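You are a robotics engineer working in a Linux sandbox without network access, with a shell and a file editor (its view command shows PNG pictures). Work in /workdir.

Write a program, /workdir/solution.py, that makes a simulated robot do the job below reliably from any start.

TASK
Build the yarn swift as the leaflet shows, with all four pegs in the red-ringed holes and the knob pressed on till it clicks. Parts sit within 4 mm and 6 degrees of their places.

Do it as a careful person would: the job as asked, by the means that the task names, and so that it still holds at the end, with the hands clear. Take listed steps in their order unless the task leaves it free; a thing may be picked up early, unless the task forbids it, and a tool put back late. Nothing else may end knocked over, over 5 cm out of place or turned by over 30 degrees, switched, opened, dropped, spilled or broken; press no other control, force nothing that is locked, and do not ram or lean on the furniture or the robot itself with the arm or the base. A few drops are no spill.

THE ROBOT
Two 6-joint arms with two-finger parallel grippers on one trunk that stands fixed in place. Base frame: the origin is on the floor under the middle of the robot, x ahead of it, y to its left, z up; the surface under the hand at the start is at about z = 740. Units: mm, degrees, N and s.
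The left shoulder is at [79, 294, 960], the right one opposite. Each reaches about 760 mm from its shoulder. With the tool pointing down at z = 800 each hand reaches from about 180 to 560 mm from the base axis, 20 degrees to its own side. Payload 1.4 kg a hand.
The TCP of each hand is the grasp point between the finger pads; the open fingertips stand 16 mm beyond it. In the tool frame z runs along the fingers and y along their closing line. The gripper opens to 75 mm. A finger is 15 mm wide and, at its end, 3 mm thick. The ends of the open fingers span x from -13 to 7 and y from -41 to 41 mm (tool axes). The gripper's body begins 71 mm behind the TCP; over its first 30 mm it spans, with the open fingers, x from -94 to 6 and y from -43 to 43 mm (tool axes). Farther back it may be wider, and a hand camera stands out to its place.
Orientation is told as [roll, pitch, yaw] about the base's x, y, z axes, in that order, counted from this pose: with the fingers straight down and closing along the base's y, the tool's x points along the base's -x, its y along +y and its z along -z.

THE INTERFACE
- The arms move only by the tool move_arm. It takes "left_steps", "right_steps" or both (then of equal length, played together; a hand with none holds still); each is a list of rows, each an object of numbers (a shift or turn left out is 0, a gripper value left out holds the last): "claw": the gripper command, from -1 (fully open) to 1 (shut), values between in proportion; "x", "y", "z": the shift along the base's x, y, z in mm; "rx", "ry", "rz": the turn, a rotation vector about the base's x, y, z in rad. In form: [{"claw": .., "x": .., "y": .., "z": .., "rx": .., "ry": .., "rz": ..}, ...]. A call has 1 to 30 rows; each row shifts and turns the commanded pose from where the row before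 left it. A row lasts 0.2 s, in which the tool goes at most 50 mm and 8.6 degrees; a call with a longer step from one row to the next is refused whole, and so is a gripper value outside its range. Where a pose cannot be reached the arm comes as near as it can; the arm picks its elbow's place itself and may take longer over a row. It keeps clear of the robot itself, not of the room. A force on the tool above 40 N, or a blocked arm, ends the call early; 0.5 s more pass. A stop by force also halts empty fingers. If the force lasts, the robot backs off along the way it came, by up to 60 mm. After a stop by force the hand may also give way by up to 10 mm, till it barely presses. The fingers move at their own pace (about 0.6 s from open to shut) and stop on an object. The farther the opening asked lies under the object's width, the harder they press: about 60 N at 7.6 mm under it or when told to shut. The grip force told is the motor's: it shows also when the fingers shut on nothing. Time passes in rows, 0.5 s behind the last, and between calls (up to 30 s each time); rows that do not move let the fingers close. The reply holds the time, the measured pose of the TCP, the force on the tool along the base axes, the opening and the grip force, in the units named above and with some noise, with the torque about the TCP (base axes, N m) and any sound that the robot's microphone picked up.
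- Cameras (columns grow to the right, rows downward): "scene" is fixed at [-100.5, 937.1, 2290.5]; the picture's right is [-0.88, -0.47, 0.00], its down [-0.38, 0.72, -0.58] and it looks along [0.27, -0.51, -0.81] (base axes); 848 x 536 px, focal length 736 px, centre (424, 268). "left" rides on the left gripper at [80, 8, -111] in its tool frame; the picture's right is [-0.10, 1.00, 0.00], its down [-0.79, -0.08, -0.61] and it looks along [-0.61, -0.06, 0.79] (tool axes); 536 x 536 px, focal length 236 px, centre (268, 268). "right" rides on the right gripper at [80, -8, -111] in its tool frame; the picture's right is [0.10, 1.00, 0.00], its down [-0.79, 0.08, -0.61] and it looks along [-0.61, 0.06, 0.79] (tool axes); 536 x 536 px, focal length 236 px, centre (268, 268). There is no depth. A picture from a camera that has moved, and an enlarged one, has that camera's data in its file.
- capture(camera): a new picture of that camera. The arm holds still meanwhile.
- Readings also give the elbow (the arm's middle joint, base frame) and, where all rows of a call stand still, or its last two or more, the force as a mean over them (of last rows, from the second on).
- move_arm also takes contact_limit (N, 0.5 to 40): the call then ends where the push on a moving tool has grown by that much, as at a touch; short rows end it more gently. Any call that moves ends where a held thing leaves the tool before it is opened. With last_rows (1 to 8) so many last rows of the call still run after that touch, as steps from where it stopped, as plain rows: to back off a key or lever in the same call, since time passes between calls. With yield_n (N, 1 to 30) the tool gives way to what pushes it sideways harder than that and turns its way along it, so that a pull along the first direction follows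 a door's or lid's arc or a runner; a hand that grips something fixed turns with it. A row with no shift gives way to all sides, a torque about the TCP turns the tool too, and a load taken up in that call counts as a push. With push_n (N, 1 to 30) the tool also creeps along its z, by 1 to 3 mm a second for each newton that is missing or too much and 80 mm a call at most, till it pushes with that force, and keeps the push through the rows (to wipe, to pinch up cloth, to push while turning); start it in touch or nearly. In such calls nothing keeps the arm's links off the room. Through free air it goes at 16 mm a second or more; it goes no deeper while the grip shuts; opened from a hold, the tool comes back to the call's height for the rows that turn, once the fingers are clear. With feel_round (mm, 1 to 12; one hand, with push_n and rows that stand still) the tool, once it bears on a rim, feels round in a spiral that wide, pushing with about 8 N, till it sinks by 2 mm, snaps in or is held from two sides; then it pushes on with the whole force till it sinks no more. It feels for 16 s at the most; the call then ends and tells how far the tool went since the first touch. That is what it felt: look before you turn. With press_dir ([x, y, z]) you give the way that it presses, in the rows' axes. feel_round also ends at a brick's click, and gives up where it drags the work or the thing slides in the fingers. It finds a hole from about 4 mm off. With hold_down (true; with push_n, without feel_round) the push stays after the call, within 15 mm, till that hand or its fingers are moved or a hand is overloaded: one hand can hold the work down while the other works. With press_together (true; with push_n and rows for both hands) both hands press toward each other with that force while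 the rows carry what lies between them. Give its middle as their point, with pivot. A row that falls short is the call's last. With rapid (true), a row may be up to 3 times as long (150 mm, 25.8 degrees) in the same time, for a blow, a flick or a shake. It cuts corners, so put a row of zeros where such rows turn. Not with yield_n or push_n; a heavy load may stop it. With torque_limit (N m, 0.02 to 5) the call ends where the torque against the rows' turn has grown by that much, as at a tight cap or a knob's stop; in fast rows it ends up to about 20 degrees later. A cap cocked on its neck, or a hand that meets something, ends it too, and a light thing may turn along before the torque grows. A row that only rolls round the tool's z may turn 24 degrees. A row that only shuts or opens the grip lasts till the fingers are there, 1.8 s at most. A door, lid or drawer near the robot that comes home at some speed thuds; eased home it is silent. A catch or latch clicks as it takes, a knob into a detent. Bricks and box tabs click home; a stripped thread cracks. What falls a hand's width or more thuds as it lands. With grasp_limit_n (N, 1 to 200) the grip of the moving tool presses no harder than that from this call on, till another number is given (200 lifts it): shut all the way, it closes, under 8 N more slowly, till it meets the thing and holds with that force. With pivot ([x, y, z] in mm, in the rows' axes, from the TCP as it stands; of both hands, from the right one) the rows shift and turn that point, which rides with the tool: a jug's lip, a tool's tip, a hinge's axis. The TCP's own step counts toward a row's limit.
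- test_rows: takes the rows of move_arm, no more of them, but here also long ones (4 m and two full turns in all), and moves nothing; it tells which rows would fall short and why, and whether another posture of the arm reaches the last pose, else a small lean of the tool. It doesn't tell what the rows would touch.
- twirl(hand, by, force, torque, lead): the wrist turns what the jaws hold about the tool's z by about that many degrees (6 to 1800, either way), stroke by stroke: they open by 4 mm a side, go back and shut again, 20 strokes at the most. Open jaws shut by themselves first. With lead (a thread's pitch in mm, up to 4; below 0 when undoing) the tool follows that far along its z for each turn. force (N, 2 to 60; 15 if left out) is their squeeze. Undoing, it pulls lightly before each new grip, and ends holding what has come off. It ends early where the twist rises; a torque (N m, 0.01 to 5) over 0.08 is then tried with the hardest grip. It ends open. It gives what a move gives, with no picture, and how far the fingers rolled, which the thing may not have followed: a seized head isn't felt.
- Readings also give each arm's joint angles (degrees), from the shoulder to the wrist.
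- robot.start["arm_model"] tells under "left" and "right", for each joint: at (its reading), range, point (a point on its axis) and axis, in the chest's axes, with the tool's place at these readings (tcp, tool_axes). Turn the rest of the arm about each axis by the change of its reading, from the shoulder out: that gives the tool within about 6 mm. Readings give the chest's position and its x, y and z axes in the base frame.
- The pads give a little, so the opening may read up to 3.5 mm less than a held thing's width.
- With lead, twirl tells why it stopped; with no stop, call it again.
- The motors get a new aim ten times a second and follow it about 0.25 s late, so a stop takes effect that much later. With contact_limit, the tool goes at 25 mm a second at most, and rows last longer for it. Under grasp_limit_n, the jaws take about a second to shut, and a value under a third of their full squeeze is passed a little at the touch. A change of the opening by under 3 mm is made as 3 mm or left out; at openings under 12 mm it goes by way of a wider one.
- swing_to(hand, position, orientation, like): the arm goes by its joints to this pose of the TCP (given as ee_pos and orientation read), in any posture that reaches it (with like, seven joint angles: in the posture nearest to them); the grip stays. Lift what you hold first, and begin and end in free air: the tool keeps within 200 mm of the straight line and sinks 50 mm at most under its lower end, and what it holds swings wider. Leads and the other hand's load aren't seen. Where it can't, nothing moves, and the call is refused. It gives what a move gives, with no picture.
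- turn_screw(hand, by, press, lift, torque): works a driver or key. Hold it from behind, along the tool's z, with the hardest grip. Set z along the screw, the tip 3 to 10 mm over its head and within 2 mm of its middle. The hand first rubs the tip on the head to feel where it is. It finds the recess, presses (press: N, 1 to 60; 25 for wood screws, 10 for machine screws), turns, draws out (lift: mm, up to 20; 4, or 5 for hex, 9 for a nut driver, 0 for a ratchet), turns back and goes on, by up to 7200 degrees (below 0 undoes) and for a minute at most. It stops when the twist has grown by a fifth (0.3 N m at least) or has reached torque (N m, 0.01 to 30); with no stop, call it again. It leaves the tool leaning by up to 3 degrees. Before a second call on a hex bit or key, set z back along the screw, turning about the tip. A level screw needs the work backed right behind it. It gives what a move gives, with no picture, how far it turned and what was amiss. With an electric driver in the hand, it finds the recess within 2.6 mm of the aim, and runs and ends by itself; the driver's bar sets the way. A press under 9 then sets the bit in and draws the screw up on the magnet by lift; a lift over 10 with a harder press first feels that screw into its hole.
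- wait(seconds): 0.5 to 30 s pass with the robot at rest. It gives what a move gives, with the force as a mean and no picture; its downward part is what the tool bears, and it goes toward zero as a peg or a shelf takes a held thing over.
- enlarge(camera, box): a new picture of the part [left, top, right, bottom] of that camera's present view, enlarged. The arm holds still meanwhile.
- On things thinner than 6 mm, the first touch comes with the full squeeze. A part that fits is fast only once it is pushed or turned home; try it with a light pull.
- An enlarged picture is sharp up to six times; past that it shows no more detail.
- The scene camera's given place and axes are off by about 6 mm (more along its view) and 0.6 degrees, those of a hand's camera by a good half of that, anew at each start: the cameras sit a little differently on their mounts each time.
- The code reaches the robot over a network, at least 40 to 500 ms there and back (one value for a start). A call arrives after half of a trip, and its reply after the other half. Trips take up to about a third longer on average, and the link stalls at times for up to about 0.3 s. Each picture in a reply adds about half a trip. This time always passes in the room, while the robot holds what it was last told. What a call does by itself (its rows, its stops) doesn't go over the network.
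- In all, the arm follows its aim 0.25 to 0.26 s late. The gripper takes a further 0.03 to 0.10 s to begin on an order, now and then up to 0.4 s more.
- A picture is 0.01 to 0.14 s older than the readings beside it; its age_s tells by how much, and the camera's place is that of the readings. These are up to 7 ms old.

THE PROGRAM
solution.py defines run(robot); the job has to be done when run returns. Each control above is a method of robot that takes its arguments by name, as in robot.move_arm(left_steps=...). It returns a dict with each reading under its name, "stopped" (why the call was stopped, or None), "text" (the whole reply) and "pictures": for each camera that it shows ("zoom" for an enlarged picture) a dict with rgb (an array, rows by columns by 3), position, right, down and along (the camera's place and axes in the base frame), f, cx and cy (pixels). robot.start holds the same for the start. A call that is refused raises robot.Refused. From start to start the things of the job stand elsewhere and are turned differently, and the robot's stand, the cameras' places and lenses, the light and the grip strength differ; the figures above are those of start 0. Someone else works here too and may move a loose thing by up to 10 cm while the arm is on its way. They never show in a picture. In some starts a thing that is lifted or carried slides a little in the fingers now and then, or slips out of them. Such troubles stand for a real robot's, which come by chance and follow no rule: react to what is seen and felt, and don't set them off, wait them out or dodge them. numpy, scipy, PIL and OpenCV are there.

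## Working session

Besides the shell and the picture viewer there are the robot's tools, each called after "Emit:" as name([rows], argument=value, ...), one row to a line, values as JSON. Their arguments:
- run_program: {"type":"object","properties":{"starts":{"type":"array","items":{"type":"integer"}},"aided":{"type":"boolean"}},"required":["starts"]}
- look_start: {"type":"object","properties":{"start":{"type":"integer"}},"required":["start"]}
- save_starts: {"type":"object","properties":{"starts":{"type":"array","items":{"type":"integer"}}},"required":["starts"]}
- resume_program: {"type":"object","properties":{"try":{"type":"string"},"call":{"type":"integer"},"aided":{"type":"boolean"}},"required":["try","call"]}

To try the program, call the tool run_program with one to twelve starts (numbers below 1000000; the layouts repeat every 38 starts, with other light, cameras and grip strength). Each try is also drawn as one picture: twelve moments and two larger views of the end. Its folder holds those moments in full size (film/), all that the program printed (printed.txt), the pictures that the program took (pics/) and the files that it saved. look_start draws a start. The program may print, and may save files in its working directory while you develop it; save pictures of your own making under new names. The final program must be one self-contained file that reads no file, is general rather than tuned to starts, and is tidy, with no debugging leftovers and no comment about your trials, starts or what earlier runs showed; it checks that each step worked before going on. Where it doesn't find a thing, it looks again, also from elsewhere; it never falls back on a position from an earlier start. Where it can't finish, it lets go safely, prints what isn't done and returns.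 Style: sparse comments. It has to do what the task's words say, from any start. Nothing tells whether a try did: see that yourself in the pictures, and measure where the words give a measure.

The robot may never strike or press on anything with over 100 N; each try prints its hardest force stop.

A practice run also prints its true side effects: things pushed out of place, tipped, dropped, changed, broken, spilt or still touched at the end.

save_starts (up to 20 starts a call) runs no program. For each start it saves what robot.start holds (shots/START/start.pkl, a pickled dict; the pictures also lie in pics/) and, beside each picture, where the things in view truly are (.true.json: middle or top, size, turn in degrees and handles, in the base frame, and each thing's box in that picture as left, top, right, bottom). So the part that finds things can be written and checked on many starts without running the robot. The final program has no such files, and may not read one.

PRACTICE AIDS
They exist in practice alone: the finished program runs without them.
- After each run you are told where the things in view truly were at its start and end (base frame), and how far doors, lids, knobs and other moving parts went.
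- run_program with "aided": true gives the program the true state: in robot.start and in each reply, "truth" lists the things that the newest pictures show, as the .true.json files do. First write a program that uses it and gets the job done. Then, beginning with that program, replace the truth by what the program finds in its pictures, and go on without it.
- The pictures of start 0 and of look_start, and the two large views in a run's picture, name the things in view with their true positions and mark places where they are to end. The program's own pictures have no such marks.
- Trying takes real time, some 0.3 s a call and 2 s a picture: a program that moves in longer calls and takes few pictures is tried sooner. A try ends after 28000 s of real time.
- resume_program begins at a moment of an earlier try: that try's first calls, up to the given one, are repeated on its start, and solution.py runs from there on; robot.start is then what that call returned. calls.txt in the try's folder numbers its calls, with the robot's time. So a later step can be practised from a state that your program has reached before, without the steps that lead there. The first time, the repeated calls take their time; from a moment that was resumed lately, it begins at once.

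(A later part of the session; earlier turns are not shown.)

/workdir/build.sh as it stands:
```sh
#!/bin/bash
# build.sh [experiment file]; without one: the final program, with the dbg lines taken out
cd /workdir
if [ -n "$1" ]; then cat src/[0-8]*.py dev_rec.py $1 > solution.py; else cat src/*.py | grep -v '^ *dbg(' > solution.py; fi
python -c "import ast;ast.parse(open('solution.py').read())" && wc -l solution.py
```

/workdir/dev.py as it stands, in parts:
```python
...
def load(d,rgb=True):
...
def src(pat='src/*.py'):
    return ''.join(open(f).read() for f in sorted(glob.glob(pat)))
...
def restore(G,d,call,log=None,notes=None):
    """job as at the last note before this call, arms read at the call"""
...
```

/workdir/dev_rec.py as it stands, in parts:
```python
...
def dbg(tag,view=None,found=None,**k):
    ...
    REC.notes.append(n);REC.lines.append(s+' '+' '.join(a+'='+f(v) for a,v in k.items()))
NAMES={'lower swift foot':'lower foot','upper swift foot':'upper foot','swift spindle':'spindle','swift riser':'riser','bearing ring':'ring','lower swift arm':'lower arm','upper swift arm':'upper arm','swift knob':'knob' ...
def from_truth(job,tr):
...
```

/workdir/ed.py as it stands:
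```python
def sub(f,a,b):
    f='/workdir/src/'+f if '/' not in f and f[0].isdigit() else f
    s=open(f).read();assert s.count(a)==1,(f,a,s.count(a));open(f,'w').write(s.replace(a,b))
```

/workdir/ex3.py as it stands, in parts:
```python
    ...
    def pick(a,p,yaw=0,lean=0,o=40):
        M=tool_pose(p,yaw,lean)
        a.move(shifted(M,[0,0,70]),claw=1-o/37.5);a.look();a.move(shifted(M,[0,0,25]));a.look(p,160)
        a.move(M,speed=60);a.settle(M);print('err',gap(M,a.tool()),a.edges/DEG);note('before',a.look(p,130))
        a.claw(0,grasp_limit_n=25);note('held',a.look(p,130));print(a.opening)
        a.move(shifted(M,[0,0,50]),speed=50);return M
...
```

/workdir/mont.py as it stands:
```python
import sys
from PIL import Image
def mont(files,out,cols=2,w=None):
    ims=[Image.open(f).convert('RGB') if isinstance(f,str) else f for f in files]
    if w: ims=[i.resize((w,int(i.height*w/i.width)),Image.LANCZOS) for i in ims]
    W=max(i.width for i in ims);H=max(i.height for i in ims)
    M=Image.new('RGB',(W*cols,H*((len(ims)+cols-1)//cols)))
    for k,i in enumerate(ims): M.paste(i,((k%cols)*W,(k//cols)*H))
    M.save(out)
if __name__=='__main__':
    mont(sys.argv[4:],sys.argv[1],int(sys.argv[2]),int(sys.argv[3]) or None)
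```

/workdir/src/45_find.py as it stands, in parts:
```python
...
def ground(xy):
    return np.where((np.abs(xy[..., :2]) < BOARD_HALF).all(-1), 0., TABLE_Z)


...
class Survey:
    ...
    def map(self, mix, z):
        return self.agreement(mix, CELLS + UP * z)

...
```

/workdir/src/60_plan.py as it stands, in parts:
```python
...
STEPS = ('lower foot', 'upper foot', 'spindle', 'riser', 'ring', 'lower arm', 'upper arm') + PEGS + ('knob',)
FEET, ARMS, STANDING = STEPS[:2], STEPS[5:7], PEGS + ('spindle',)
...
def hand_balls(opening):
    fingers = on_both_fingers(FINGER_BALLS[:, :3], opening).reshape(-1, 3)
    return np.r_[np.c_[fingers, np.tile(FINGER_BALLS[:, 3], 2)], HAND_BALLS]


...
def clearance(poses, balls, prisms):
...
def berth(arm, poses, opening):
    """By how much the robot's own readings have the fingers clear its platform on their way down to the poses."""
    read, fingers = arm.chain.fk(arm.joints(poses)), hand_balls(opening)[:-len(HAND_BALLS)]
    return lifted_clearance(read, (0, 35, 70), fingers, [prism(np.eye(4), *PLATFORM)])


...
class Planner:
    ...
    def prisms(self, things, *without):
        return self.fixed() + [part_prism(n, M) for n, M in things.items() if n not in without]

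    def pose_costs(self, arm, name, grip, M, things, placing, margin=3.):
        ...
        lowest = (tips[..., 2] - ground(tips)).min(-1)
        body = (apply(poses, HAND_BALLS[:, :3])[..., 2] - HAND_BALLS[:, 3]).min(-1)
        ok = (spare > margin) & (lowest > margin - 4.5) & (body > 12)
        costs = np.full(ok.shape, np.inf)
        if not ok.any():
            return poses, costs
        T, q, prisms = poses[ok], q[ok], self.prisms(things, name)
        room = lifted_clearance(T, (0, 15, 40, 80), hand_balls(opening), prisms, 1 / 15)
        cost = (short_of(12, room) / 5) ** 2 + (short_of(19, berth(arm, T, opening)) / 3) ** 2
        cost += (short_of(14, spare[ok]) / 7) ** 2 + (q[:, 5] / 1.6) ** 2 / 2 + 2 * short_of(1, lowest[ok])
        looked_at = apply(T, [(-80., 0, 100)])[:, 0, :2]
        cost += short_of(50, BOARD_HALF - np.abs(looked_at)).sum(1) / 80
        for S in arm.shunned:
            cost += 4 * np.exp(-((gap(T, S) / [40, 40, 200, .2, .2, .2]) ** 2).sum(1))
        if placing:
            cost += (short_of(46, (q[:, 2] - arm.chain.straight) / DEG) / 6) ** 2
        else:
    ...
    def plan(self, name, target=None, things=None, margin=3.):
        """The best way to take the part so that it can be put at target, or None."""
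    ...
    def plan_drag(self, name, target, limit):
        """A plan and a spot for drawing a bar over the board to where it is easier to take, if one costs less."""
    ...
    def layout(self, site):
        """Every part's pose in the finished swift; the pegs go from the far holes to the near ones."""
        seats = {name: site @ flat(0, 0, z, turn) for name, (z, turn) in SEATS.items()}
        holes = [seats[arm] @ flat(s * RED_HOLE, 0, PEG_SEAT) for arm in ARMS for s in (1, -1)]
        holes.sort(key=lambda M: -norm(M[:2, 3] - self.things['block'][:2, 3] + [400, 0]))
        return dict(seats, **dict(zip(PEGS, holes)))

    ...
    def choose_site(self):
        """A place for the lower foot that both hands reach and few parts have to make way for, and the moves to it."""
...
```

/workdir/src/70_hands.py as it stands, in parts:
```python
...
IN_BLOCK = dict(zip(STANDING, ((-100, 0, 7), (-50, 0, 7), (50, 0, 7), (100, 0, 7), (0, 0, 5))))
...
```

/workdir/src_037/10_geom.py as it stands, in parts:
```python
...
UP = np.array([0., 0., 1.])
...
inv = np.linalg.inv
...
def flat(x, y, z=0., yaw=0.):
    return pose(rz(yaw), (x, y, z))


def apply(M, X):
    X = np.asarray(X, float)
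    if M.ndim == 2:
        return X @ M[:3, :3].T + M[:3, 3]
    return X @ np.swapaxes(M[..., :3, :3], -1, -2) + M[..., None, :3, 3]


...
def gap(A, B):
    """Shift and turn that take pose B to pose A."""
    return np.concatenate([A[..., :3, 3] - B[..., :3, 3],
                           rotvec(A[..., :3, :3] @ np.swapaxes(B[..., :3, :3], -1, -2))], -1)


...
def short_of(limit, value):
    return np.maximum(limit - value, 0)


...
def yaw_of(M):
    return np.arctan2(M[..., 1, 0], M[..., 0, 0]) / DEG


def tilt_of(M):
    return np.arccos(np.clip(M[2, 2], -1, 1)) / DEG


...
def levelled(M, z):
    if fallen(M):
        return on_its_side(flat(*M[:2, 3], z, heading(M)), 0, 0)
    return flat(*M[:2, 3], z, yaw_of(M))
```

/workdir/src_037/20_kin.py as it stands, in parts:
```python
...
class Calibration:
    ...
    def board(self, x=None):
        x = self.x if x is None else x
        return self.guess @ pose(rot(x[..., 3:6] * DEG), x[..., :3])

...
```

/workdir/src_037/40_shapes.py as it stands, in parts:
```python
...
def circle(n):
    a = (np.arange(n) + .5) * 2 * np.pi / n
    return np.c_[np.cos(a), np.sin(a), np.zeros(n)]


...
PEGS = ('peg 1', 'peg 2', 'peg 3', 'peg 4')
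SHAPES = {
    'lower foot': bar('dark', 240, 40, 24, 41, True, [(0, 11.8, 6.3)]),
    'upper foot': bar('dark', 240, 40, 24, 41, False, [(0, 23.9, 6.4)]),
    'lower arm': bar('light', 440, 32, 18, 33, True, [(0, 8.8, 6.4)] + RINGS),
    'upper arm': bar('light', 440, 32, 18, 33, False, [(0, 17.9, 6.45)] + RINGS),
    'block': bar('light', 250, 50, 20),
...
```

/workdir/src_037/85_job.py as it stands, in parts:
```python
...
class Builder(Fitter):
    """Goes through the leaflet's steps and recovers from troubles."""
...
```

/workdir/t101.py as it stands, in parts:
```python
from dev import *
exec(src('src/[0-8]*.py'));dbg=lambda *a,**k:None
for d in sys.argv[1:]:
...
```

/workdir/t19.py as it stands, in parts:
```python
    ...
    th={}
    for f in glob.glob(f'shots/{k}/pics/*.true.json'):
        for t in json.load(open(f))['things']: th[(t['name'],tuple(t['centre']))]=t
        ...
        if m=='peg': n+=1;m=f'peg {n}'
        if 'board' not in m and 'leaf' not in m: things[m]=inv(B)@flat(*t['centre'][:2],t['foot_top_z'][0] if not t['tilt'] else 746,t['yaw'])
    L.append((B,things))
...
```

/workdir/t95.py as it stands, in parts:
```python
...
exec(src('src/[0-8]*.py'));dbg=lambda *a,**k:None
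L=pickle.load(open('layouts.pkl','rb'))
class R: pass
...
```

```bash
cd /workdir && python - <<'E'
from dev import *
exec(src('src/[0-8]*.py'))
L=pickle.load(open('layouts.pkl','rb'))[:26]
for k in range(26,38):
    th={}
    for f in glob.glob(f'shots/{k}/pics/*.true.json'):
        for t in json.load(open(f))['things']: th[(t['name'],tuple(t['centre']))]=t
    b=[t for t in th.values() if 'block' in t['name']][0];bb=[t for t in th.values() if 'board' in t['name']]
    B=flat(*bb[0]['centre'][:2],746,bb[0]['yaw']+90) if bb else flat(b['centre'][0]-20,b['centre'][1]+310,746,0);things={}
    for t in th.values():
        m=t['name'].replace('swift ','').replace('bearing ','').replace('peg block','block')
        if 'board' not in m and 'leaf' not in m and m!='peg': things[m]=inv(B)@flat(*t['centre'][:2],t['foot_top_z'][0] if not t['tilt'] else 746,t['yaw'])
    for n in PEGS: things[n]=things['block']@flat(*IN_BLOCK[n])
    if 'knob' not in things: things['knob']=flat(120,200,0);print(k,'knob made up')
    L.append((B,things))
pickle.dump(L,open('layouts.pkl','wb'))
E
cat > t102.py <<'E'
"""offline: plans and drags for every layout"""
from dev import *
exec(src('src/[0-8]*.py'));dbg=lambda *a,**k:None
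L=pickle.load(open('layouts.pkl','rb'))
class R: pass
for k in map(int,sys.argv[1:]):
    r=R();r.start=pickle.load(open(f'shots/{k}/start.pkl','rb'));j=Builder(r);j.rig.cal.guess,things=L[k];j.things=dict(things)
    t0=time.time();site,moves=j.choose_site();seats=j.layout(site);out=[]
    for n,M in moves+[(n,seats[n]) for n in STEPS[1:]]:
        if M is seats[n] and not j.done: j.done.append(FEET[0])
        p=j.plan(n,M);s='%.0f'%p.cost+('r%d'%p.roll)*(p.roll!=0) if p else 'NONE'
        if n in FEET+ARMS:
            limit=p.cost+(5 if p.roll else -6) if p else np.inf;t=time.time()
            d=limit>2 and j.plan_drag(n,M,limit)
            if d: s+='[%s drag %.1f %s x=%d by %s %.0fs]'%(n,d[0].cost,d[0].arm.hand[0],(inv(j.things[n])@d[0].pick)[0,3],(gap(d[1],j.things[n])*[1,1,1,57,57,57])[[0,1,5]].round(),time.time()-t)
            elif limit>2: s+='[%s no drag %.0fs]'%(n,time.time()-t)
        out.append(s+'>'*(M is not seats[n]))
        j.things[n]=M
        if M is seats[n]: j.done.append(n)
    print(k,' '.join(out),flush=True)
E
(OMP_NUM_THREADS=1 python t102.py $(seq 0 2 37) > o1.txt 2>&1 &  OMP_NUM_THREADS=1 python t102.py $(seq 1 2 37) > o2.txt 2>&1; wait); cat o1.txt o2.txt | sort -n
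```

```text
36 knob made up
0 2> 2 0 4 4 2 1 2 1 0 0 2
1 3> 9[upper foot no drag 3s] 0 4 6 1 1 2 0 0 0 2
2 0> 1> 3 0 4 4 1 0 2 2 0 0 2
3 1> 2> 5 0 5 4 1 1 2 1 0 0 3
4 3> 8 0 5 5 1 1 2 1 0 0 2
5 0> 1> 2 0 5 4 1 1 2 3 0 0 2
6 0> 1> 6 1 5 4 0 3 2 2 2 0 2
7 1> 0> 4 0 5 4 2 1 2 0 0 0 2
8 0> 8[upper foot no drag 2s] 0 4 4 0 2 1 1 1 0 2
9 0> 7r17[upper arm no drag 0s]> 1> 4 0 4 4 1 2 2 2 0 0 2
10 0> 4 0 4 5 1 1 2 2 0 0 2
11 0> 1> 4 0 4 4 1 1 2 2 0 0 2
12 2> 5 0 4 4 1 1 3 2 0 0 2
13 0> 2> 3 1 4 4 1 2 4 5 0 0 3
14 1> 0> 5> 2 0 4 6 2 1 2 1 0 0 2
15 1> 4 0 5 4 1 1 2 2 0 0 2
16 0> 0> 1> 7r9[upper foot no drag 0s] 0 4 4 0 1 2 3 0 0 2
17 1> 1> 3 0 4 6 2 1 2 2 0 0 3
18 1> 1> 2 0 4 6 2 1 2 1 0 0 2
19 2> 1> 4 0 4 5 1 1 3 2 0 0 2
20 2> 0> 4 1 4 4 1 2 3 2 1 0 2
21 1> 1> 2 0 5 4 2 1 2 1 0 0 2
22 1> 2> 8r9[upper foot no drag 0s] 0 5 4 3 1 2 1 0 0 2
23 0> 7 0 4 4 7r-17[lower arm drag 4.5 l x=-130 by [25. -1.  0.] 0s] 1 2 1 0 0 2
24 0> 2 0 4 4 1 1 4 1 0 0 2
25 0> 5 0 4 5 1 1 4 1 0 0 2
26 1> 4 0 4 4 7r-17[lower arm drag 5.8 l x=-167 by [25. -1.  0.] 1s] 0 2 2 0 0 3
27 1> 2> 2 0 5 5 2 1 2 1 0 0 2
28 0> 7 0 5 4 2 1 2 0 0 0 2
29 1> 1> 5 0 4 4 1 1 2 3 0 0 2
30 0> 2> 4 1 4 4 2 1 3 2 1 0 2
31 1> 7 0 4 4 0 1 2 0 1 0 2
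32 1> 3 1 4 4 0 1 2 2 1 0 3
33 0> 1> 7 0 5 4 1 2 3 1 0 0 2
34 0> 3 0 4 4 1 2 2 3 0 0 2
35 2> 2 0 4 4 1 1 2 3 0 0 2
36 0> 3 0 4 5 1 0 2 2 0 0 5
37 0> 2 0 4 4 1 2 3 3 0 0 2
```

```bash
cd /workdir && cat > t103.py <<'E'
from dev import *
exec(src('src/[0-8]*.py'));dbg=lambda *a,**k:None
for d in sys.argv[1:]:
    log,notes=load('runs/'+d);c=[n for n in notes if n['tag']=='take lower arm'][0]['call']
    j=restore(globals(),d,c+1,log,notes);n='lower arm';M=j.things[n]
    if tilt_of(M)>5: j.things[n]=flat(*apply(M,UP*18)[:2],0,yaw_of(M))
    seat=j.layout(levelled(j.things[FEET[0]],0))[n];p=j.plan(n,seat)
    print(d,'plan %.1f roll %d berth %.1f'%(p.cost,p.roll,berth(p.arm,p.pick[None],46+abs(p.roll)/3)[0]))
    q,spot=j.plan_drag(n,seat,p.cost+5);B=j.rig.cal.board();T=B@q.pick
    print('   drag %.1f berth %.1f'%(q.cost,berth(q.arm,q.pick[None],46)[0]),T[:3,3],T[:3,0],T[:3,2],(B@spot)[:2,3],'room',clearance(q.pick[None],hand_balls(46),j.prisms(j.things,n)))
    j.things[n]=spot;p=j.plan(n,seat);print('   then %.1f roll %d berth %.1f'%(p.cost,p.roll,berth(p.arm,p.pick[None],46)[0]))
E
python t103.py 039_start26 039_start64 021_start23 023_start61 031_start99
```

```text
039_start26 plan 7.3 roll 17 berth 15.3
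   drag 5.6 berth 16.8 [216.7  424.82 769.2 ] [-0.05 -0.98  0.2 ] [-0.02 -0.2  -0.98] [232.4  255.97] room [21.41]
   then 1.0 roll 0 berth 19.4
039_start64 plan 7.5 roll 17 berth 14.7
   drag 6.0 berth 49.7 [218.55 462.14 770.23] [-0.05 -0.98  0.2 ] [-0.02 -0.2  -0.98] [232.32 256.11] room [50.02]
   then 1.0 roll 0 berth 19.3
021_start23 plan 7.2 roll 17 berth 18.0
   drag 4.5 berth 28.6 [211.76 430.97 767.72] [-0.05 -0.98  0.22] [-0.03 -0.21 -0.98] [229.49 299.12] room [22.25]
   then 0.9 roll 0 berth 21.9
023_start61 plan 7.2 roll 17 berth 17.8
   drag 4.5 berth 29.1 [211.62 431.15 768.51] [-0.05 -0.98  0.21] [-0.03 -0.21 -0.98] [229.36 299.35] room [22.16]
   then 0.9 roll 0 berth 22.0
031_start99 plan 7.2 roll 17 berth 18.4
   drag 4.5 berth 28.9 [211.54 430.87 767.81] [-0.05 -0.98  0.21] [-0.03 -0.21 -0.98] [229.3  299.05] room [21.99]
   then 0.9 roll 0 berth 22.2
```

```bash
cd /workdir && python - <<'E'
from ed import sub
sub('src/60_plan.py','(short_of(19, berth(arm, T, opening)) / 3) ** 2','(short_of(22, berth(arm, T, opening)) / 2.5) ** 2')
E
python t103.py 039_start26 039_start64 021_start23 && ./build.sh ex8.py
```

```text
039_start26 plan 9.1 roll 17 berth 16.6
   drag 6.1 berth 51.0 [218.7  462.02 769.38] [-0.05 -0.98  0.2 ] [-0.02 -0.2  -0.98] [232.4  255.97] room [50.03]
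   then 0.8 roll 0 berth 23.6
039_start64 plan 9.4 roll 17 berth 18.5
   drag 6.1 berth 49.7 [218.55 462.14 770.23] [-0.05 -0.98  0.2 ] [-0.02 -0.2  -0.98] [232.32 256.11] room [50.02]
   then 0.8 roll 0 berth 23.6
021_start23 plan 7.4 roll 17 berth 18.0
   drag 4.5 berth 28.6 [211.76 430.97 767.72] [-0.05 -0.98  0.22] [-0.03 -0.21 -0.98] [229.49 299.12] room [22.25]
   then 0.9 roll 0 berth 21.9
2499 solution.py
```

Emit:
run_program(starts=[26,102,140,23,137,0])

```text
start 26: the program ran to its end; ended at 762 s after 402 calls; force stops 0; side effects: none; picture: runs/041_start26/film.png
truly, at the start (base frame, mm): lower swift foot middle [454.0, 17.0, 758.0], turned -72.0 degrees; upper swift foot middle [324.0, 271.0, 758.0], turned -90.0 degrees; swift spindle middle [399.0, -349.0, 795.0], turned -90.0 degrees; swift riser middle [489.0, 418.0, 761.0], turned -165.0 degrees; bearing ring middle [399.0, 272.0, 750.0], turned 33.0 degrees; lower swift arm middle [205.0, 256.0, 755.0], turned -93.0 degrees; upper swift arm middle [261.0, -307.0, 755.0], turned -79.0 degrees; swift peg middle [399.0, -249.0, 805.0], turned -90.0 degrees; swift peg middle [399.0, -299.0, 805.0], turned -90.0 degrees; swift peg middle [399.0, -399.0, 805.0], turned -90.0 degrees; swift peg middle [399.0, -449.0, 805.0], turned -90.0 degrees; swift knob middle [523.0, 174.0, 757.0], turned -159.0 degrees; peg block middle [399.0, -349.0, 756.0], turned -90.0 degrees; blue project board middle [379.0, -39.0, 743.0], turned -90.0 degrees; swift leaflet middle [705.0, 36.0, 873.0], turned -89.0 degrees
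truly, at the end (base frame, mm): lower swift foot middle [386.0, -19.0, 758.0], turned 25.0 degrees; upper swift foot middle [386.0, -19.0, 758.0], turned -65.0 degrees; swift riser middle [386.0, -18.0, 785.0], turned -94.0 degrees; lower swift arm middle [386.0, -18.0, 817.0], turned 70.0 degrees; upper swift arm middle [386.0, -17.0, 817.0], turned -19.0 degrees; swift peg middle [437.0, 128.0, 865.0], turned -20.0 degrees; swift peg middle [532.0, -68.0, 865.0], turned -34.0 degrees; swift peg middle [239.0, 32.0, 865.0], turned -49.0 degrees; swift peg middle [334.0, -164.0, 865.0], turned -50.0 degrees; swift knob middle [386.0, -18.0, 840.0], turned 167.0 degrees; peg block middle [399.0, -349.0, 756.0], turned -90.0 degrees
The swift is built.
calls 403 time 762.0 cpu 113

start 102: the program ran to its end; ended at 785 s after 426 calls; force stops 0; side effects: none; picture: runs/041_start102/film.png
truly, at the start (base frame, mm): lower swift foot middle [454.0, 17.0, 758.0], turned -72.0 degrees; upper swift foot middle [324.0, 271.0, 758.0], turned -90.0 degrees; swift spindle middle [399.0, -349.0, 795.0], turned -90.0 degrees; swift riser middle [489.0, 418.0, 761.0], turned -165.0 degrees; bearing ring middle [399.0, 272.0, 750.0], turned 33.0 degrees; lower swift arm middle [205.0, 256.0, 755.0], turned -93.0 degrees; upper swift arm middle [261.0, -307.0, 755.0], turned -79.0 degrees; swift peg middle [399.0, -249.0, 805.0], turned -90.0 degrees; swift peg middle [399.0, -299.0, 805.0], turned -90.0 degrees; swift peg middle [399.0, -399.0, 805.0], turned -90.0 degrees; swift peg middle [399.0, -449.0, 805.0], turned -90.0 degrees; swift knob middle [523.0, 174.0, 757.0], turned -159.0 degrees; blue project board middle [379.0, -39.0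, 743.0], turned -90.0 degrees; peg block middle [399.0, -349.0, 756.0], turned -90.0 degrees; swift leaflet middle [705.0, 36.0, 873.0], turned -89.0 degrees
truly, at the end (base frame, mm): lower swift foot middle [383.0, -20.0, 758.0], turned 25.0 degrees; upper swift foot middle [383.0, -20.0, 758.0], turned -65.0 degrees; swift riser middle [383.0, -19.0, 785.0], turned -139.0 degrees; lower swift arm middle [384.0, -19.0, 817.0], turned 71.0 degrees; upper swift arm middle [384.0, -19.0, 817.0], turned -19.0 degrees; swift peg middle [434.0, 128.0, 865.0], turned -19.0 degrees; swift peg middle [530.0, -68.0, 865.0], turned -34.0 degrees; swift peg middle [237.0, 31.0, 865.0], turned -49.0 degrees; swift peg middle [333.0, -166.0, 865.0], turned -49.0 degrees; swift knob middle [383.0, -19.0, 840.0], turned -103.0 degrees; peg block middle [399.0, -349.0, 756.0], turned -90.0 degrees
The swift is built.
calls 427 time 785.1 cpu 115

start 140: the program ran to its end; ended at 835 s after 419 calls; force stops 0; side effects: none; picture: runs/041_start140/film.png
truly, at the start (base frame, mm): lower swift foot middle [454.0, 17.0, 758.0], turned -72.0 degrees; upper swift foot middle [324.0, 271.0, 758.0], turned -90.0 degrees; swift spindle middle [399.0, -349.0, 795.0], turned -90.0 degrees; swift riser middle [489.0, 418.0, 761.0], turned -165.0 degrees; bearing ring middle [399.0, 272.0, 750.0], turned 33.0 degrees; lower swift arm middle [205.0, 256.0, 755.0], turned -93.0 degrees; upper swift arm middle [261.0, -307.0, 755.0], turned -79.0 degrees; swift peg middle [399.0, -249.0, 805.0], turned -90.0 degrees; swift peg middle [399.0, -299.0, 805.0], turned -90.0 degrees; swift peg middle [399.0, -399.0, 805.0], turned -90.0 degrees; swift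 peg middle [399.0, -449.0, 805.0], turned -90.0 degrees; swift knob middle [523.0, 174.0, 757.0], turned -159.0 degrees; blue project board middle [379.0, -39.0, 743.0], turned -90.0 degrees; peg block middle [399.0, -349.0, 756.0], turned -90.0 degrees
truly, at the end (base frame, mm): lower swift foot middle [383.0, -22.0, 758.0], turned 25.0 degrees; upper swift foot middle [383.0, -21.0, 758.0], turned -65.0 degrees; swift riser middle [384.0, -22.0, 785.0], turned -110.0 degrees; lower swift arm middle [384.0, -22.0, 817.0], turned 70.0 degrees; upper swift arm middle [384.0, -22.0, 817.0], turned -20.0 degrees; swift peg middle [438.0, 123.0, 865.0], turned -20.0 degrees; swift peg middle [530.0, -75.0, 864.0], turned -35.0 degrees; swift peg middle [238.0, 30.0, 865.0], turned -50.0 degrees; swift peg middle [330.0, -167.0, 865.0], turned -51.0 degrees; swift knob middle [384.0, -22.0, 840.0], turned -149.0 degrees; peg block middle [399.0, -349.0, 756.0], turned -91.0 degrees
The swift is built.
calls 420 time 835.2 cpu 126

start 23: the program ran to its end; ended at 839 s after 456 calls; force stops 0; side effects: none; picture: runs/041_start23/film.png
truly, at the start (base frame, mm): lower swift foot middle [424.0, -111.0, 758.0], turned 18.0 degrees; upper swift foot middle [317.0, 409.0, 758.0], turned -94.0 degrees; swift spindle middle [401.0, -330.0, 795.0], turned -90.0 degrees; swift riser middle [387.0, 275.0, 761.0], turned -171.0 degrees; bearing ring middle [478.0, 266.0, 750.0], turned 151.0 degrees; lower swift arm middle [205.0, 301.0, 755.0], turned -93.0 degrees; upper swift arm middle [231.0, -167.0, 755.0], turned 90.0 degrees; swift peg middle [401.0, -230.0, 805.0], turned -90.0 degrees; swift peg middle [401.0, -280.0, 805.0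], turned -90.0 degrees; swift peg middle [401.0, -380.0, 805.0], turned -90.0 degrees; swift peg middle [401.0, -430.0, 805.0], turned -90.0 degrees; swift knob middle [274.0, 185.0, 757.0], turned 150.0 degrees; peg block middle [401.0, -330.0, 756.0], turned -90.0 degrees; blue project board middle [381.0, -20.0, 743.0], turned -90.0 degrees
truly, at the end (base frame, mm): lower swift foot middle [386.0, -18.0, 758.0], turned 99.0 degrees; upper swift foot middle [386.0, -18.0, 758.0], turned -171.0 degrees; swift riser middle [386.0, -18.0, 785.0], turned 133.0 degrees; lower swift arm middle [386.0, -18.0, 817.0], turned 144.0 degrees; upper swift arm middle [386.0, -18.0, 817.0], turned 53.0 degrees; swift peg middle [479.0, 106.0, 865.0], turned -22.0 degrees; swift peg middle [512.0, -110.0, 865.0], turned -6.0 degrees; swift peg middle [261.0, 73.0, 865.0], turned -6.0 degrees; swift peg middle [293.0, -143.0, 865.0], turned -38.0 degrees; swift knob middle [386.0, -18.0, 840.0], turned 174.0 degrees; peg block middle [400.0, -330.0, 756.0], turned -90.0 degrees
The swift is built.
calls 457 time 839.2 cpu 109

start 137: the program ran to its end; ended at 709 s after 435 calls; force stops 0; side effects: none; picture: runs/041_start137/film.png
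truly, at the start (base frame, mm): lower swift foot middle [424.0, -111.0, 758.0], turned 18.0 degrees; upper swift foot middle [317.0, 409.0, 758.0], turned -94.0 degrees; swift spindle middle [401.0, -330.0, 795.0], turned -90.0 degrees; swift riser middle [387.0, 275.0, 761.0], turned -171.0 degrees; bearing ring middle [478.0, 266.0, 750.0], turned 151.0 degrees; lower swift arm middle [205.0, 301.0, 755.0], turned -93.0 degrees; upper swift arm middle [231.0, -167.0, 755.0], turned 90.0 degrees; swift peg middle [401.0, -230.0, 805.0], turned -90.0 degrees; swift peg middle [401.0, -280.0, 805.0], turned -90.0 degrees; swift peg middle [401.0, -380.0, 805.0], turned -90.0 degrees; swift peg middle [401.0, -430.0, 805.0], turned -90.0 degrees; swift knob middle [274.0, 185.0, 757.0], turned 150.0 degrees; blue project board middle [381.0, -20.0, 743.0], turned -90.0 degrees; peg block middle [401.0, -330.0, 756.0], turned -90.0 degrees
truly, at the end (base frame, mm): lower swift foot middle [382.0, -21.0, 758.0], turned 16.0 degrees; upper swift foot middle [382.0, -21.0, 758.0], turned 106.0 degrees; swift riser middle [382.0, -20.0, 785.0], turned -170.0 degrees; lower swift arm middle [382.0, -20.0, 817.0], turned 60.0 degrees; upper swift arm middle [382.0, -20.0, 817.0], turned -30.0 degrees; swift peg middle [461.0, 114.0, 865.0], turned -16.0 degrees; swift peg middle [516.0, -97.0, 865.0], turned -15.0 degrees; swift peg middle [248.0, 59.0, 865.0], turned -16.0 degrees; swift peg middle [304.0, -153.0, 865.0], turned -46.0 degrees; swift knob middle [382.0, -20.0, 840.0], turned 151.0 degrees; peg block middle [401.0, -330.0, 756.0], turned -90.0 degrees
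The swift is built.
calls 436 time 708.8 cpu 112

start 0: the program ran to its end; ended at 719 s after 439 calls; force stops 0; side effects: none; picture: runs/041_start0/film.png
truly, at the start (base frame, mm): lower swift foot middle [579.0, 205.0, 758.0], turned -80.0 degrees; upper swift foot middle [419.0, 321.0, 758.0], turned 93.0 degrees; swift spindle middle [501.0, -280.0, 795.0], turned -90.0 degrees; swift riser middle [500.0, 428.0, 761.0], turned -109.0 degrees; bearing ring middle [293.0, 317.0, 749.0], turned 81.0 degrees; lower swift arm middle [351.0, 268.0, 755.0], turned -90.0 degrees; upper swift arm middle [414.0, -361.0, 755.0], turned 84.0 degrees; swift peg middle [501.0, -180.0, 805.0], turned -90.0 degrees; swift peg middle [501.0, -230.0, 805.0], turned -90.0 degrees; swift peg middle [501.0, -330.0, 805.0], turned -90.0 degrees; swift peg middle [501.0, -380.0, 805.0], turned -90.0 degrees; swift knob middle [494.0, 233.0, 757.0], turned -174.0 degrees; blue project board middle [481.0, 30.0, 743.0], turned -90.0 degrees; peg block middle [501.0, -280.0, 756.0], turned -90.0 degrees
truly, at the end (base frame, mm): lower swift foot middle [400.0, -41.0, 758.0], turned -30.0 degrees; upper swift foot middle [400.0, -40.0, 758.0], turned 60.0 degrees; swift riser middle [400.0, -41.0, 785.0], turned 145.0 degrees; lower swift arm middle [400.0, -42.0, 817.0], turned 14.0 degrees; upper swift arm middle [400.0, -42.0, 817.0], turned 104.0 degrees; swift peg middle [550.0, -6.0, 865.0], turned -31.0 degrees; swift peg middle [364.0, 109.0, 865.0], turned -47.0 degrees; swift peg middle [436.0, -193.0, 864.0], turned -45.0 degrees; swift peg middle [249.0, -78.0, 865.0], turned -76.0 degrees; swift knob middle [400.0, -41.0, 840.0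], turned 141.0 degrees; peg block middle [501.0, -280.0, 756.0], turned -90.0 degrees
Trouble: the ring is not where it was
The swift is built.
calls 440 time 718.7 cpu 108
```

```bash
cd /workdir; for s in 26 102 140 23 137; do echo == $s; grep -A14 DRAG runs/041_start$s/dbg.txt | grep -v " rest " | cut -c1-150 | grep -E "DRAG|take|loose|shut|gripped|!!"; done; echo; grep -E "ring" runs/041_start0/dbg.txt | cut -c1-170 | head -14
```

```text
== 26
155 DRAG lower arm by=[24.97 -1.21 0.07 0.01 -0.10 -7.96] x=205.10
155 take lower arm hand=left cost=6.09 roll=0
160 loose lower arm v160 sup 0.85/426 moved=[0.21 -0.26 0.01 0.02 -0.00 -0.02]
163 loose lower arm v163 sup 0.85/831 moved=[0.01 -0.01 0.02 0.03 -0.00 0.00]
164 shut opening=31.80
165 gripped v165 sup 0.84/377 moved=[-0.14 0.03 0.01 0.00 -0.10 0.13] grip=[195.14 -1.13 59.65]
170 loose lower arm v170 sup 0.85/422 moved=[1.03 0.72 0.02 0.02 -0.01 0.15]
170 take lower arm hand=left cost=0.84 roll=0
174 loose lower arm v174 sup 0.77/674 moved=[0.00 -0.09 0.03 -0.04 0.00 -0.02]
177 loose lower arm v177 sup 0.78/1189 moved=[-0.01 -0.05 0.08 -0.05 -0.00 0.01]
== 102
172 DRAG lower arm by=[24.97 -1.22 0.08 -0.01 -0.10 -7.96] x=205.10
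172 take lower arm hand=left cost=6.09 roll=0
176 loose lower arm v176 sup 0.85/426 moved=[0.14 -0.28 0.01 0.02 -0.00 -0.01]
179 loose lower arm v179 sup 0.85/833 moved=[0.01 0.00 0.02 0.03 -0.01 0.00]
180 shut opening=31.90
181 gripped v181 sup 0.85/379 moved=[-0.44 -0.05 0.01 0.02 -0.05 0.20] grip=[195.39 -1.72 59.93]
186 loose lower arm v186 sup 0.86/424 moved=[0.83 1.75 0.02 0.02 -0.01 -0.17]
186 take lower arm hand=left cost=0.84 roll=0
190 loose lower arm v190 sup 0.79/675 moved=[0.00 -0.07 0.03 -0.04 0.01 -0.00]
193 loose lower arm v193 sup 0.79/1208 moved=[-0.01 -0.06 0.08 -0.05 0.00 0.00]
== 140
175 DRAG lower arm by=[24.97 -1.22 0.07 -0.02 -0.11 -7.96] x=205.10
175 take lower arm hand=left cost=6.09 roll=0
180 loose lower arm v180 sup 0.86/430 moved=[0.11 -0.29 0.02 0.03 -0.00 0.01]
183 loose lower arm v183 sup 0.85/835 moved=[0.01 0.00 0.03 0.04 -0.01 0.00]
184 shut opening=31.80
185 gripped v185 sup 0.85/378 moved=[-0.06 -0.18 0.01 -0.03 -0.26 0.10] grip=[195.92 -0.30 59.50]
190 loose lower arm v190 sup 0.86/422 moved=[0.71 1.15 0.02 0.04 -0.01 0.03]
190 take lower arm hand=left cost=0.84 roll=0
194 loose lower arm v194 sup 0.78/676 moved=[-0.05 -0.11 0.03 -0.05 0.00 -0.02]
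197 loose lower arm v197 sup 0.79/1291 moved=[0.00 -0.06 0.08 -0.06 -0.00 -0.01]
== 23
188 DRAG lower arm by=[24.96 -1.34 0.04 0.03 -0.08 0.00] x=130.60
188 take lower arm hand=left cost=4.46 roll=0
193 loose lower arm v193 sup 0.85/520 moved=[0.11 -0.08 0.02 0.02 -0.00 -0.03]
196 loose lower arm v196 sup 0.85/918 moved=[0.01 -0.02 0.04 0.03 -0.01 0.00]
197 shut opening=31.50
198 gripped v198 sup 0.86/330 moved=[-0.49 -0.30 0.03 0.02 -0.25 0.21] grip=[122.56 -0.58 44.51]
203 loose lower arm v203 sup 0.86/516 moved=[0.93 1.05 0.01 0.00 -0.00 0.02]
203 take lower arm hand=left cost=0.94 roll=0
207 loose lower arm v207 sup 0.80/662 moved=[-0.00 -0.12 0.02 -0.03 -0.00 -0.02]
210 loose lower arm v210 sup 0.81/1173 moved=[0.00 -0.02 0.06 -0.04 -0.00 0.00]
== 137
159 DRAG lower arm by=[24.96 -1.34 0.06 0.00 -0.11 -7.96] x=130.60
159 take lower arm hand=left cost=4.34 roll=0
163 loose lower arm v163 sup 0.84/547 moved=[0.15 -0.05 0.01 0.00 -0.00 -0.02]
166 loose lower arm v166 sup 0.85/919 moved=[-0.00 -0.01 0.03 0.01 -0.01 -0.01]
167 shut opening=31.60
168 gripped v168 sup 0.85/309 moved=[-0.78 -0.14 0.03 0.05 -0.15 0.22] grip=[122.21 -0.65 43.77]
173 loose lower arm v173 sup 0.85/541 moved=[0.72 0.95 0.02 0.01 -0.00 -0.11]
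173 take lower arm hand=left cost=0.58 roll=0
177 loose lower arm v177 sup 0.82/487 moved=[-0.01 -0.04 0.04 0.02 -0.01 -0.00]
180 loose lower arm v180 sup 0.82/844 moved=[-0.01 -0.03 0.08 0.02 -0.01 0.00]

20 candidate ring at=[-187.56 285.84 -1.03] yaw=0.30 sup=0.82 score=0.82
136 take ring hand=left cost=4.01 roll=0
141 loose ring v141 sup 0.78/176 moved=[0.01 0.37 1.68 2.52 -6.49 0.85]
141 TROUBLE e=the ring is not where it was
166 still ring sup 0.79/80 
166 take ring hand=left cost=4.88 roll=0
169 loose ring v169 sup 0.78/175 moved=[0.00 0.83 0.09 0.62 -0.02 0.19]
172 loose ring v172 sup 0.78/352 moved=[-0.07 0.10 0.10 0.66 -1.30 0.22]
177 TRIAL ring 
179 held ring v179 sup 0.84/147 moved=[0.14 -0.14 0.02 0.05 0.35 -0.01]
181 held ring v181 sup 0.85/147 moved=[0.01 -0.03 0.01 0.08 0.10 -0.00]
186 held ring v186 sup 0.84/147 moved=[-0.01 -0.03 0.01 0.06 0.01 -0.00]
194 held ring v194 sup 0.85/147 moved=[-0.00 -0.00 0.02 0.09 0.03 -0.00]
197 held ring v197 sup 0.84/147 moved=[-0.01 -0.01 0.00 0.05 0.02 -0.00]
```

```bash
cd /workdir && cat > t104.py <<'E'
from dev import *
exec(src('src/[0-8]*.py'));dbg=lambda *a,**k:None
for d in sys.argv[1:]:
    log,notes=load('runs/'+d)
    site=[n for n in notes if n['tag']=='SITE'][0];things=dict(site['things'])
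    close=[n for n in notes if n['tag']=='loose ring'][-1]['M'];M=things['ring'];S=SHAPES['ring']
    u=apply(M,circle(8)*S.size/2);u2=apply(close,circle(8)*S.size/2)
    print(d,'survey',M[:3,3],'%.1f'%tilt_of(M),'sunk %.1f'%(ground(u)-u[:,2]).max(),'close',close[:3,3],'%.1f'%tilt_of(close),'sunk %.1f'%(ground(u2)-u2[:,2]).max(),[l for l in open(f'runs/{d}/dbg.txt') if 'TROUBLE' in l][:2])
E
python t104.py 041_start0 $(ls -d runs/0[23]*_start{38,76,114} 2>/dev/null | grep -v -E "023|034|035|036|026|027|028|029" | cut -c6-)
```

```text
041_start0 survey [-187.56  285.84   -1.03] 11.4 sunk 0.7 close [-187.09  287.5    -0.02] 18.2 sunk -0.8 ['141 TROUBLE e=the ring is not where it was\n']
024_start76 survey [-188.21  285.4    -5.99] 0.0 sunk 6.0 close [-187.61  286.77    0.44] 17.5 sunk -1.5 ['151 TROUBLE e=the ring is not where it was\n', '176 TROUBLE e=no hand can take the ring\n']Traceback (most recent call last):
  File "/workdir/t104.py", line 6, in <module>
    close=[n for n in notes if n['tag']=='loose ring'][-1]['M'];M=things['ring'];S=SHAPES['ring']
          ~~~~~~~~~~~~~~~~~~~~~~~~~~~~~~~~~~~~~~~~~~~~^^^^
IndexError: list index out of range
```

```bash
cd /workdir && ls -d runs/0*_start{0,38,76,114} | tr '\n' ' '; for d in $(ls -d runs/0[23]*_start{38,76,114} | cut -c6-); do echo "$d: $(grep -E 'candidate ring|TROUBLE' runs/$d/dbg.txt 2>/dev/null | head -3 | cut -c1-90 | tr '\n' '|')"; done
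```

```text
runs/015_start0 runs/020_start0 runs/023_start38 runs/024_start76 runs/025_start76 runs/029_start114 runs/034_start0 runs/035_start0 runs/036_start0 runs/036_start38 runs/041_start0 023_start38: 20 candidate ring at=[-187.95 284.80 -6.01] yaw=0.00 sup=0.73 score=0.73|20 candidate ring at=[276.03 459.55 -6.00] yaw=0.00 sup=0.02 score=0.02|20 candidate ring at=[209.15 -210.83 -6.00] yaw=0.00 sup=0.38 score=0.38|
024_start76: 20 candidate ring at=[-188.21 285.40 -5.99] yaw=0.00 sup=0.75 score=0.75|20 candidate ring at=[285.03 -509.78 -6.00] yaw=0.00 sup=0.01 score=0.01|20 candidate ring at=[220.28 260.04 -6.00] yaw=0.00 sup=0.03 score=0.03|
025_start76: 20 candidate ring at=[-188.40 285.87 -2.50] yaw=0.12 sup=0.81 score=0.81|20 candidate ring at=[285.11 -510.06 -6.00] yaw=-0.00 sup=0.01 score=0.01|20 candidate ring at=[214.34 -213.72 -6.00] yaw=-0.00 sup=0.33 score=0.33|
029_start114: 19 candidate ring at=[-188.11 284.93 -6.01] yaw=0.00 sup=0.78 score=0.78|19 candidate ring at=[248.20 448.81 -6.00] yaw=-0.00 sup=0.03 score=0.03|19 candidate ring at=[205.67 257.98 -6.00] yaw=0.00 sup=0.13 score=0.13|
036_start38: 20 candidate ring at=[-186.90 285.92 -0.81] yaw=0.00 sup=0.80 score=0.80|103 TROUBLE e=dropped|
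```

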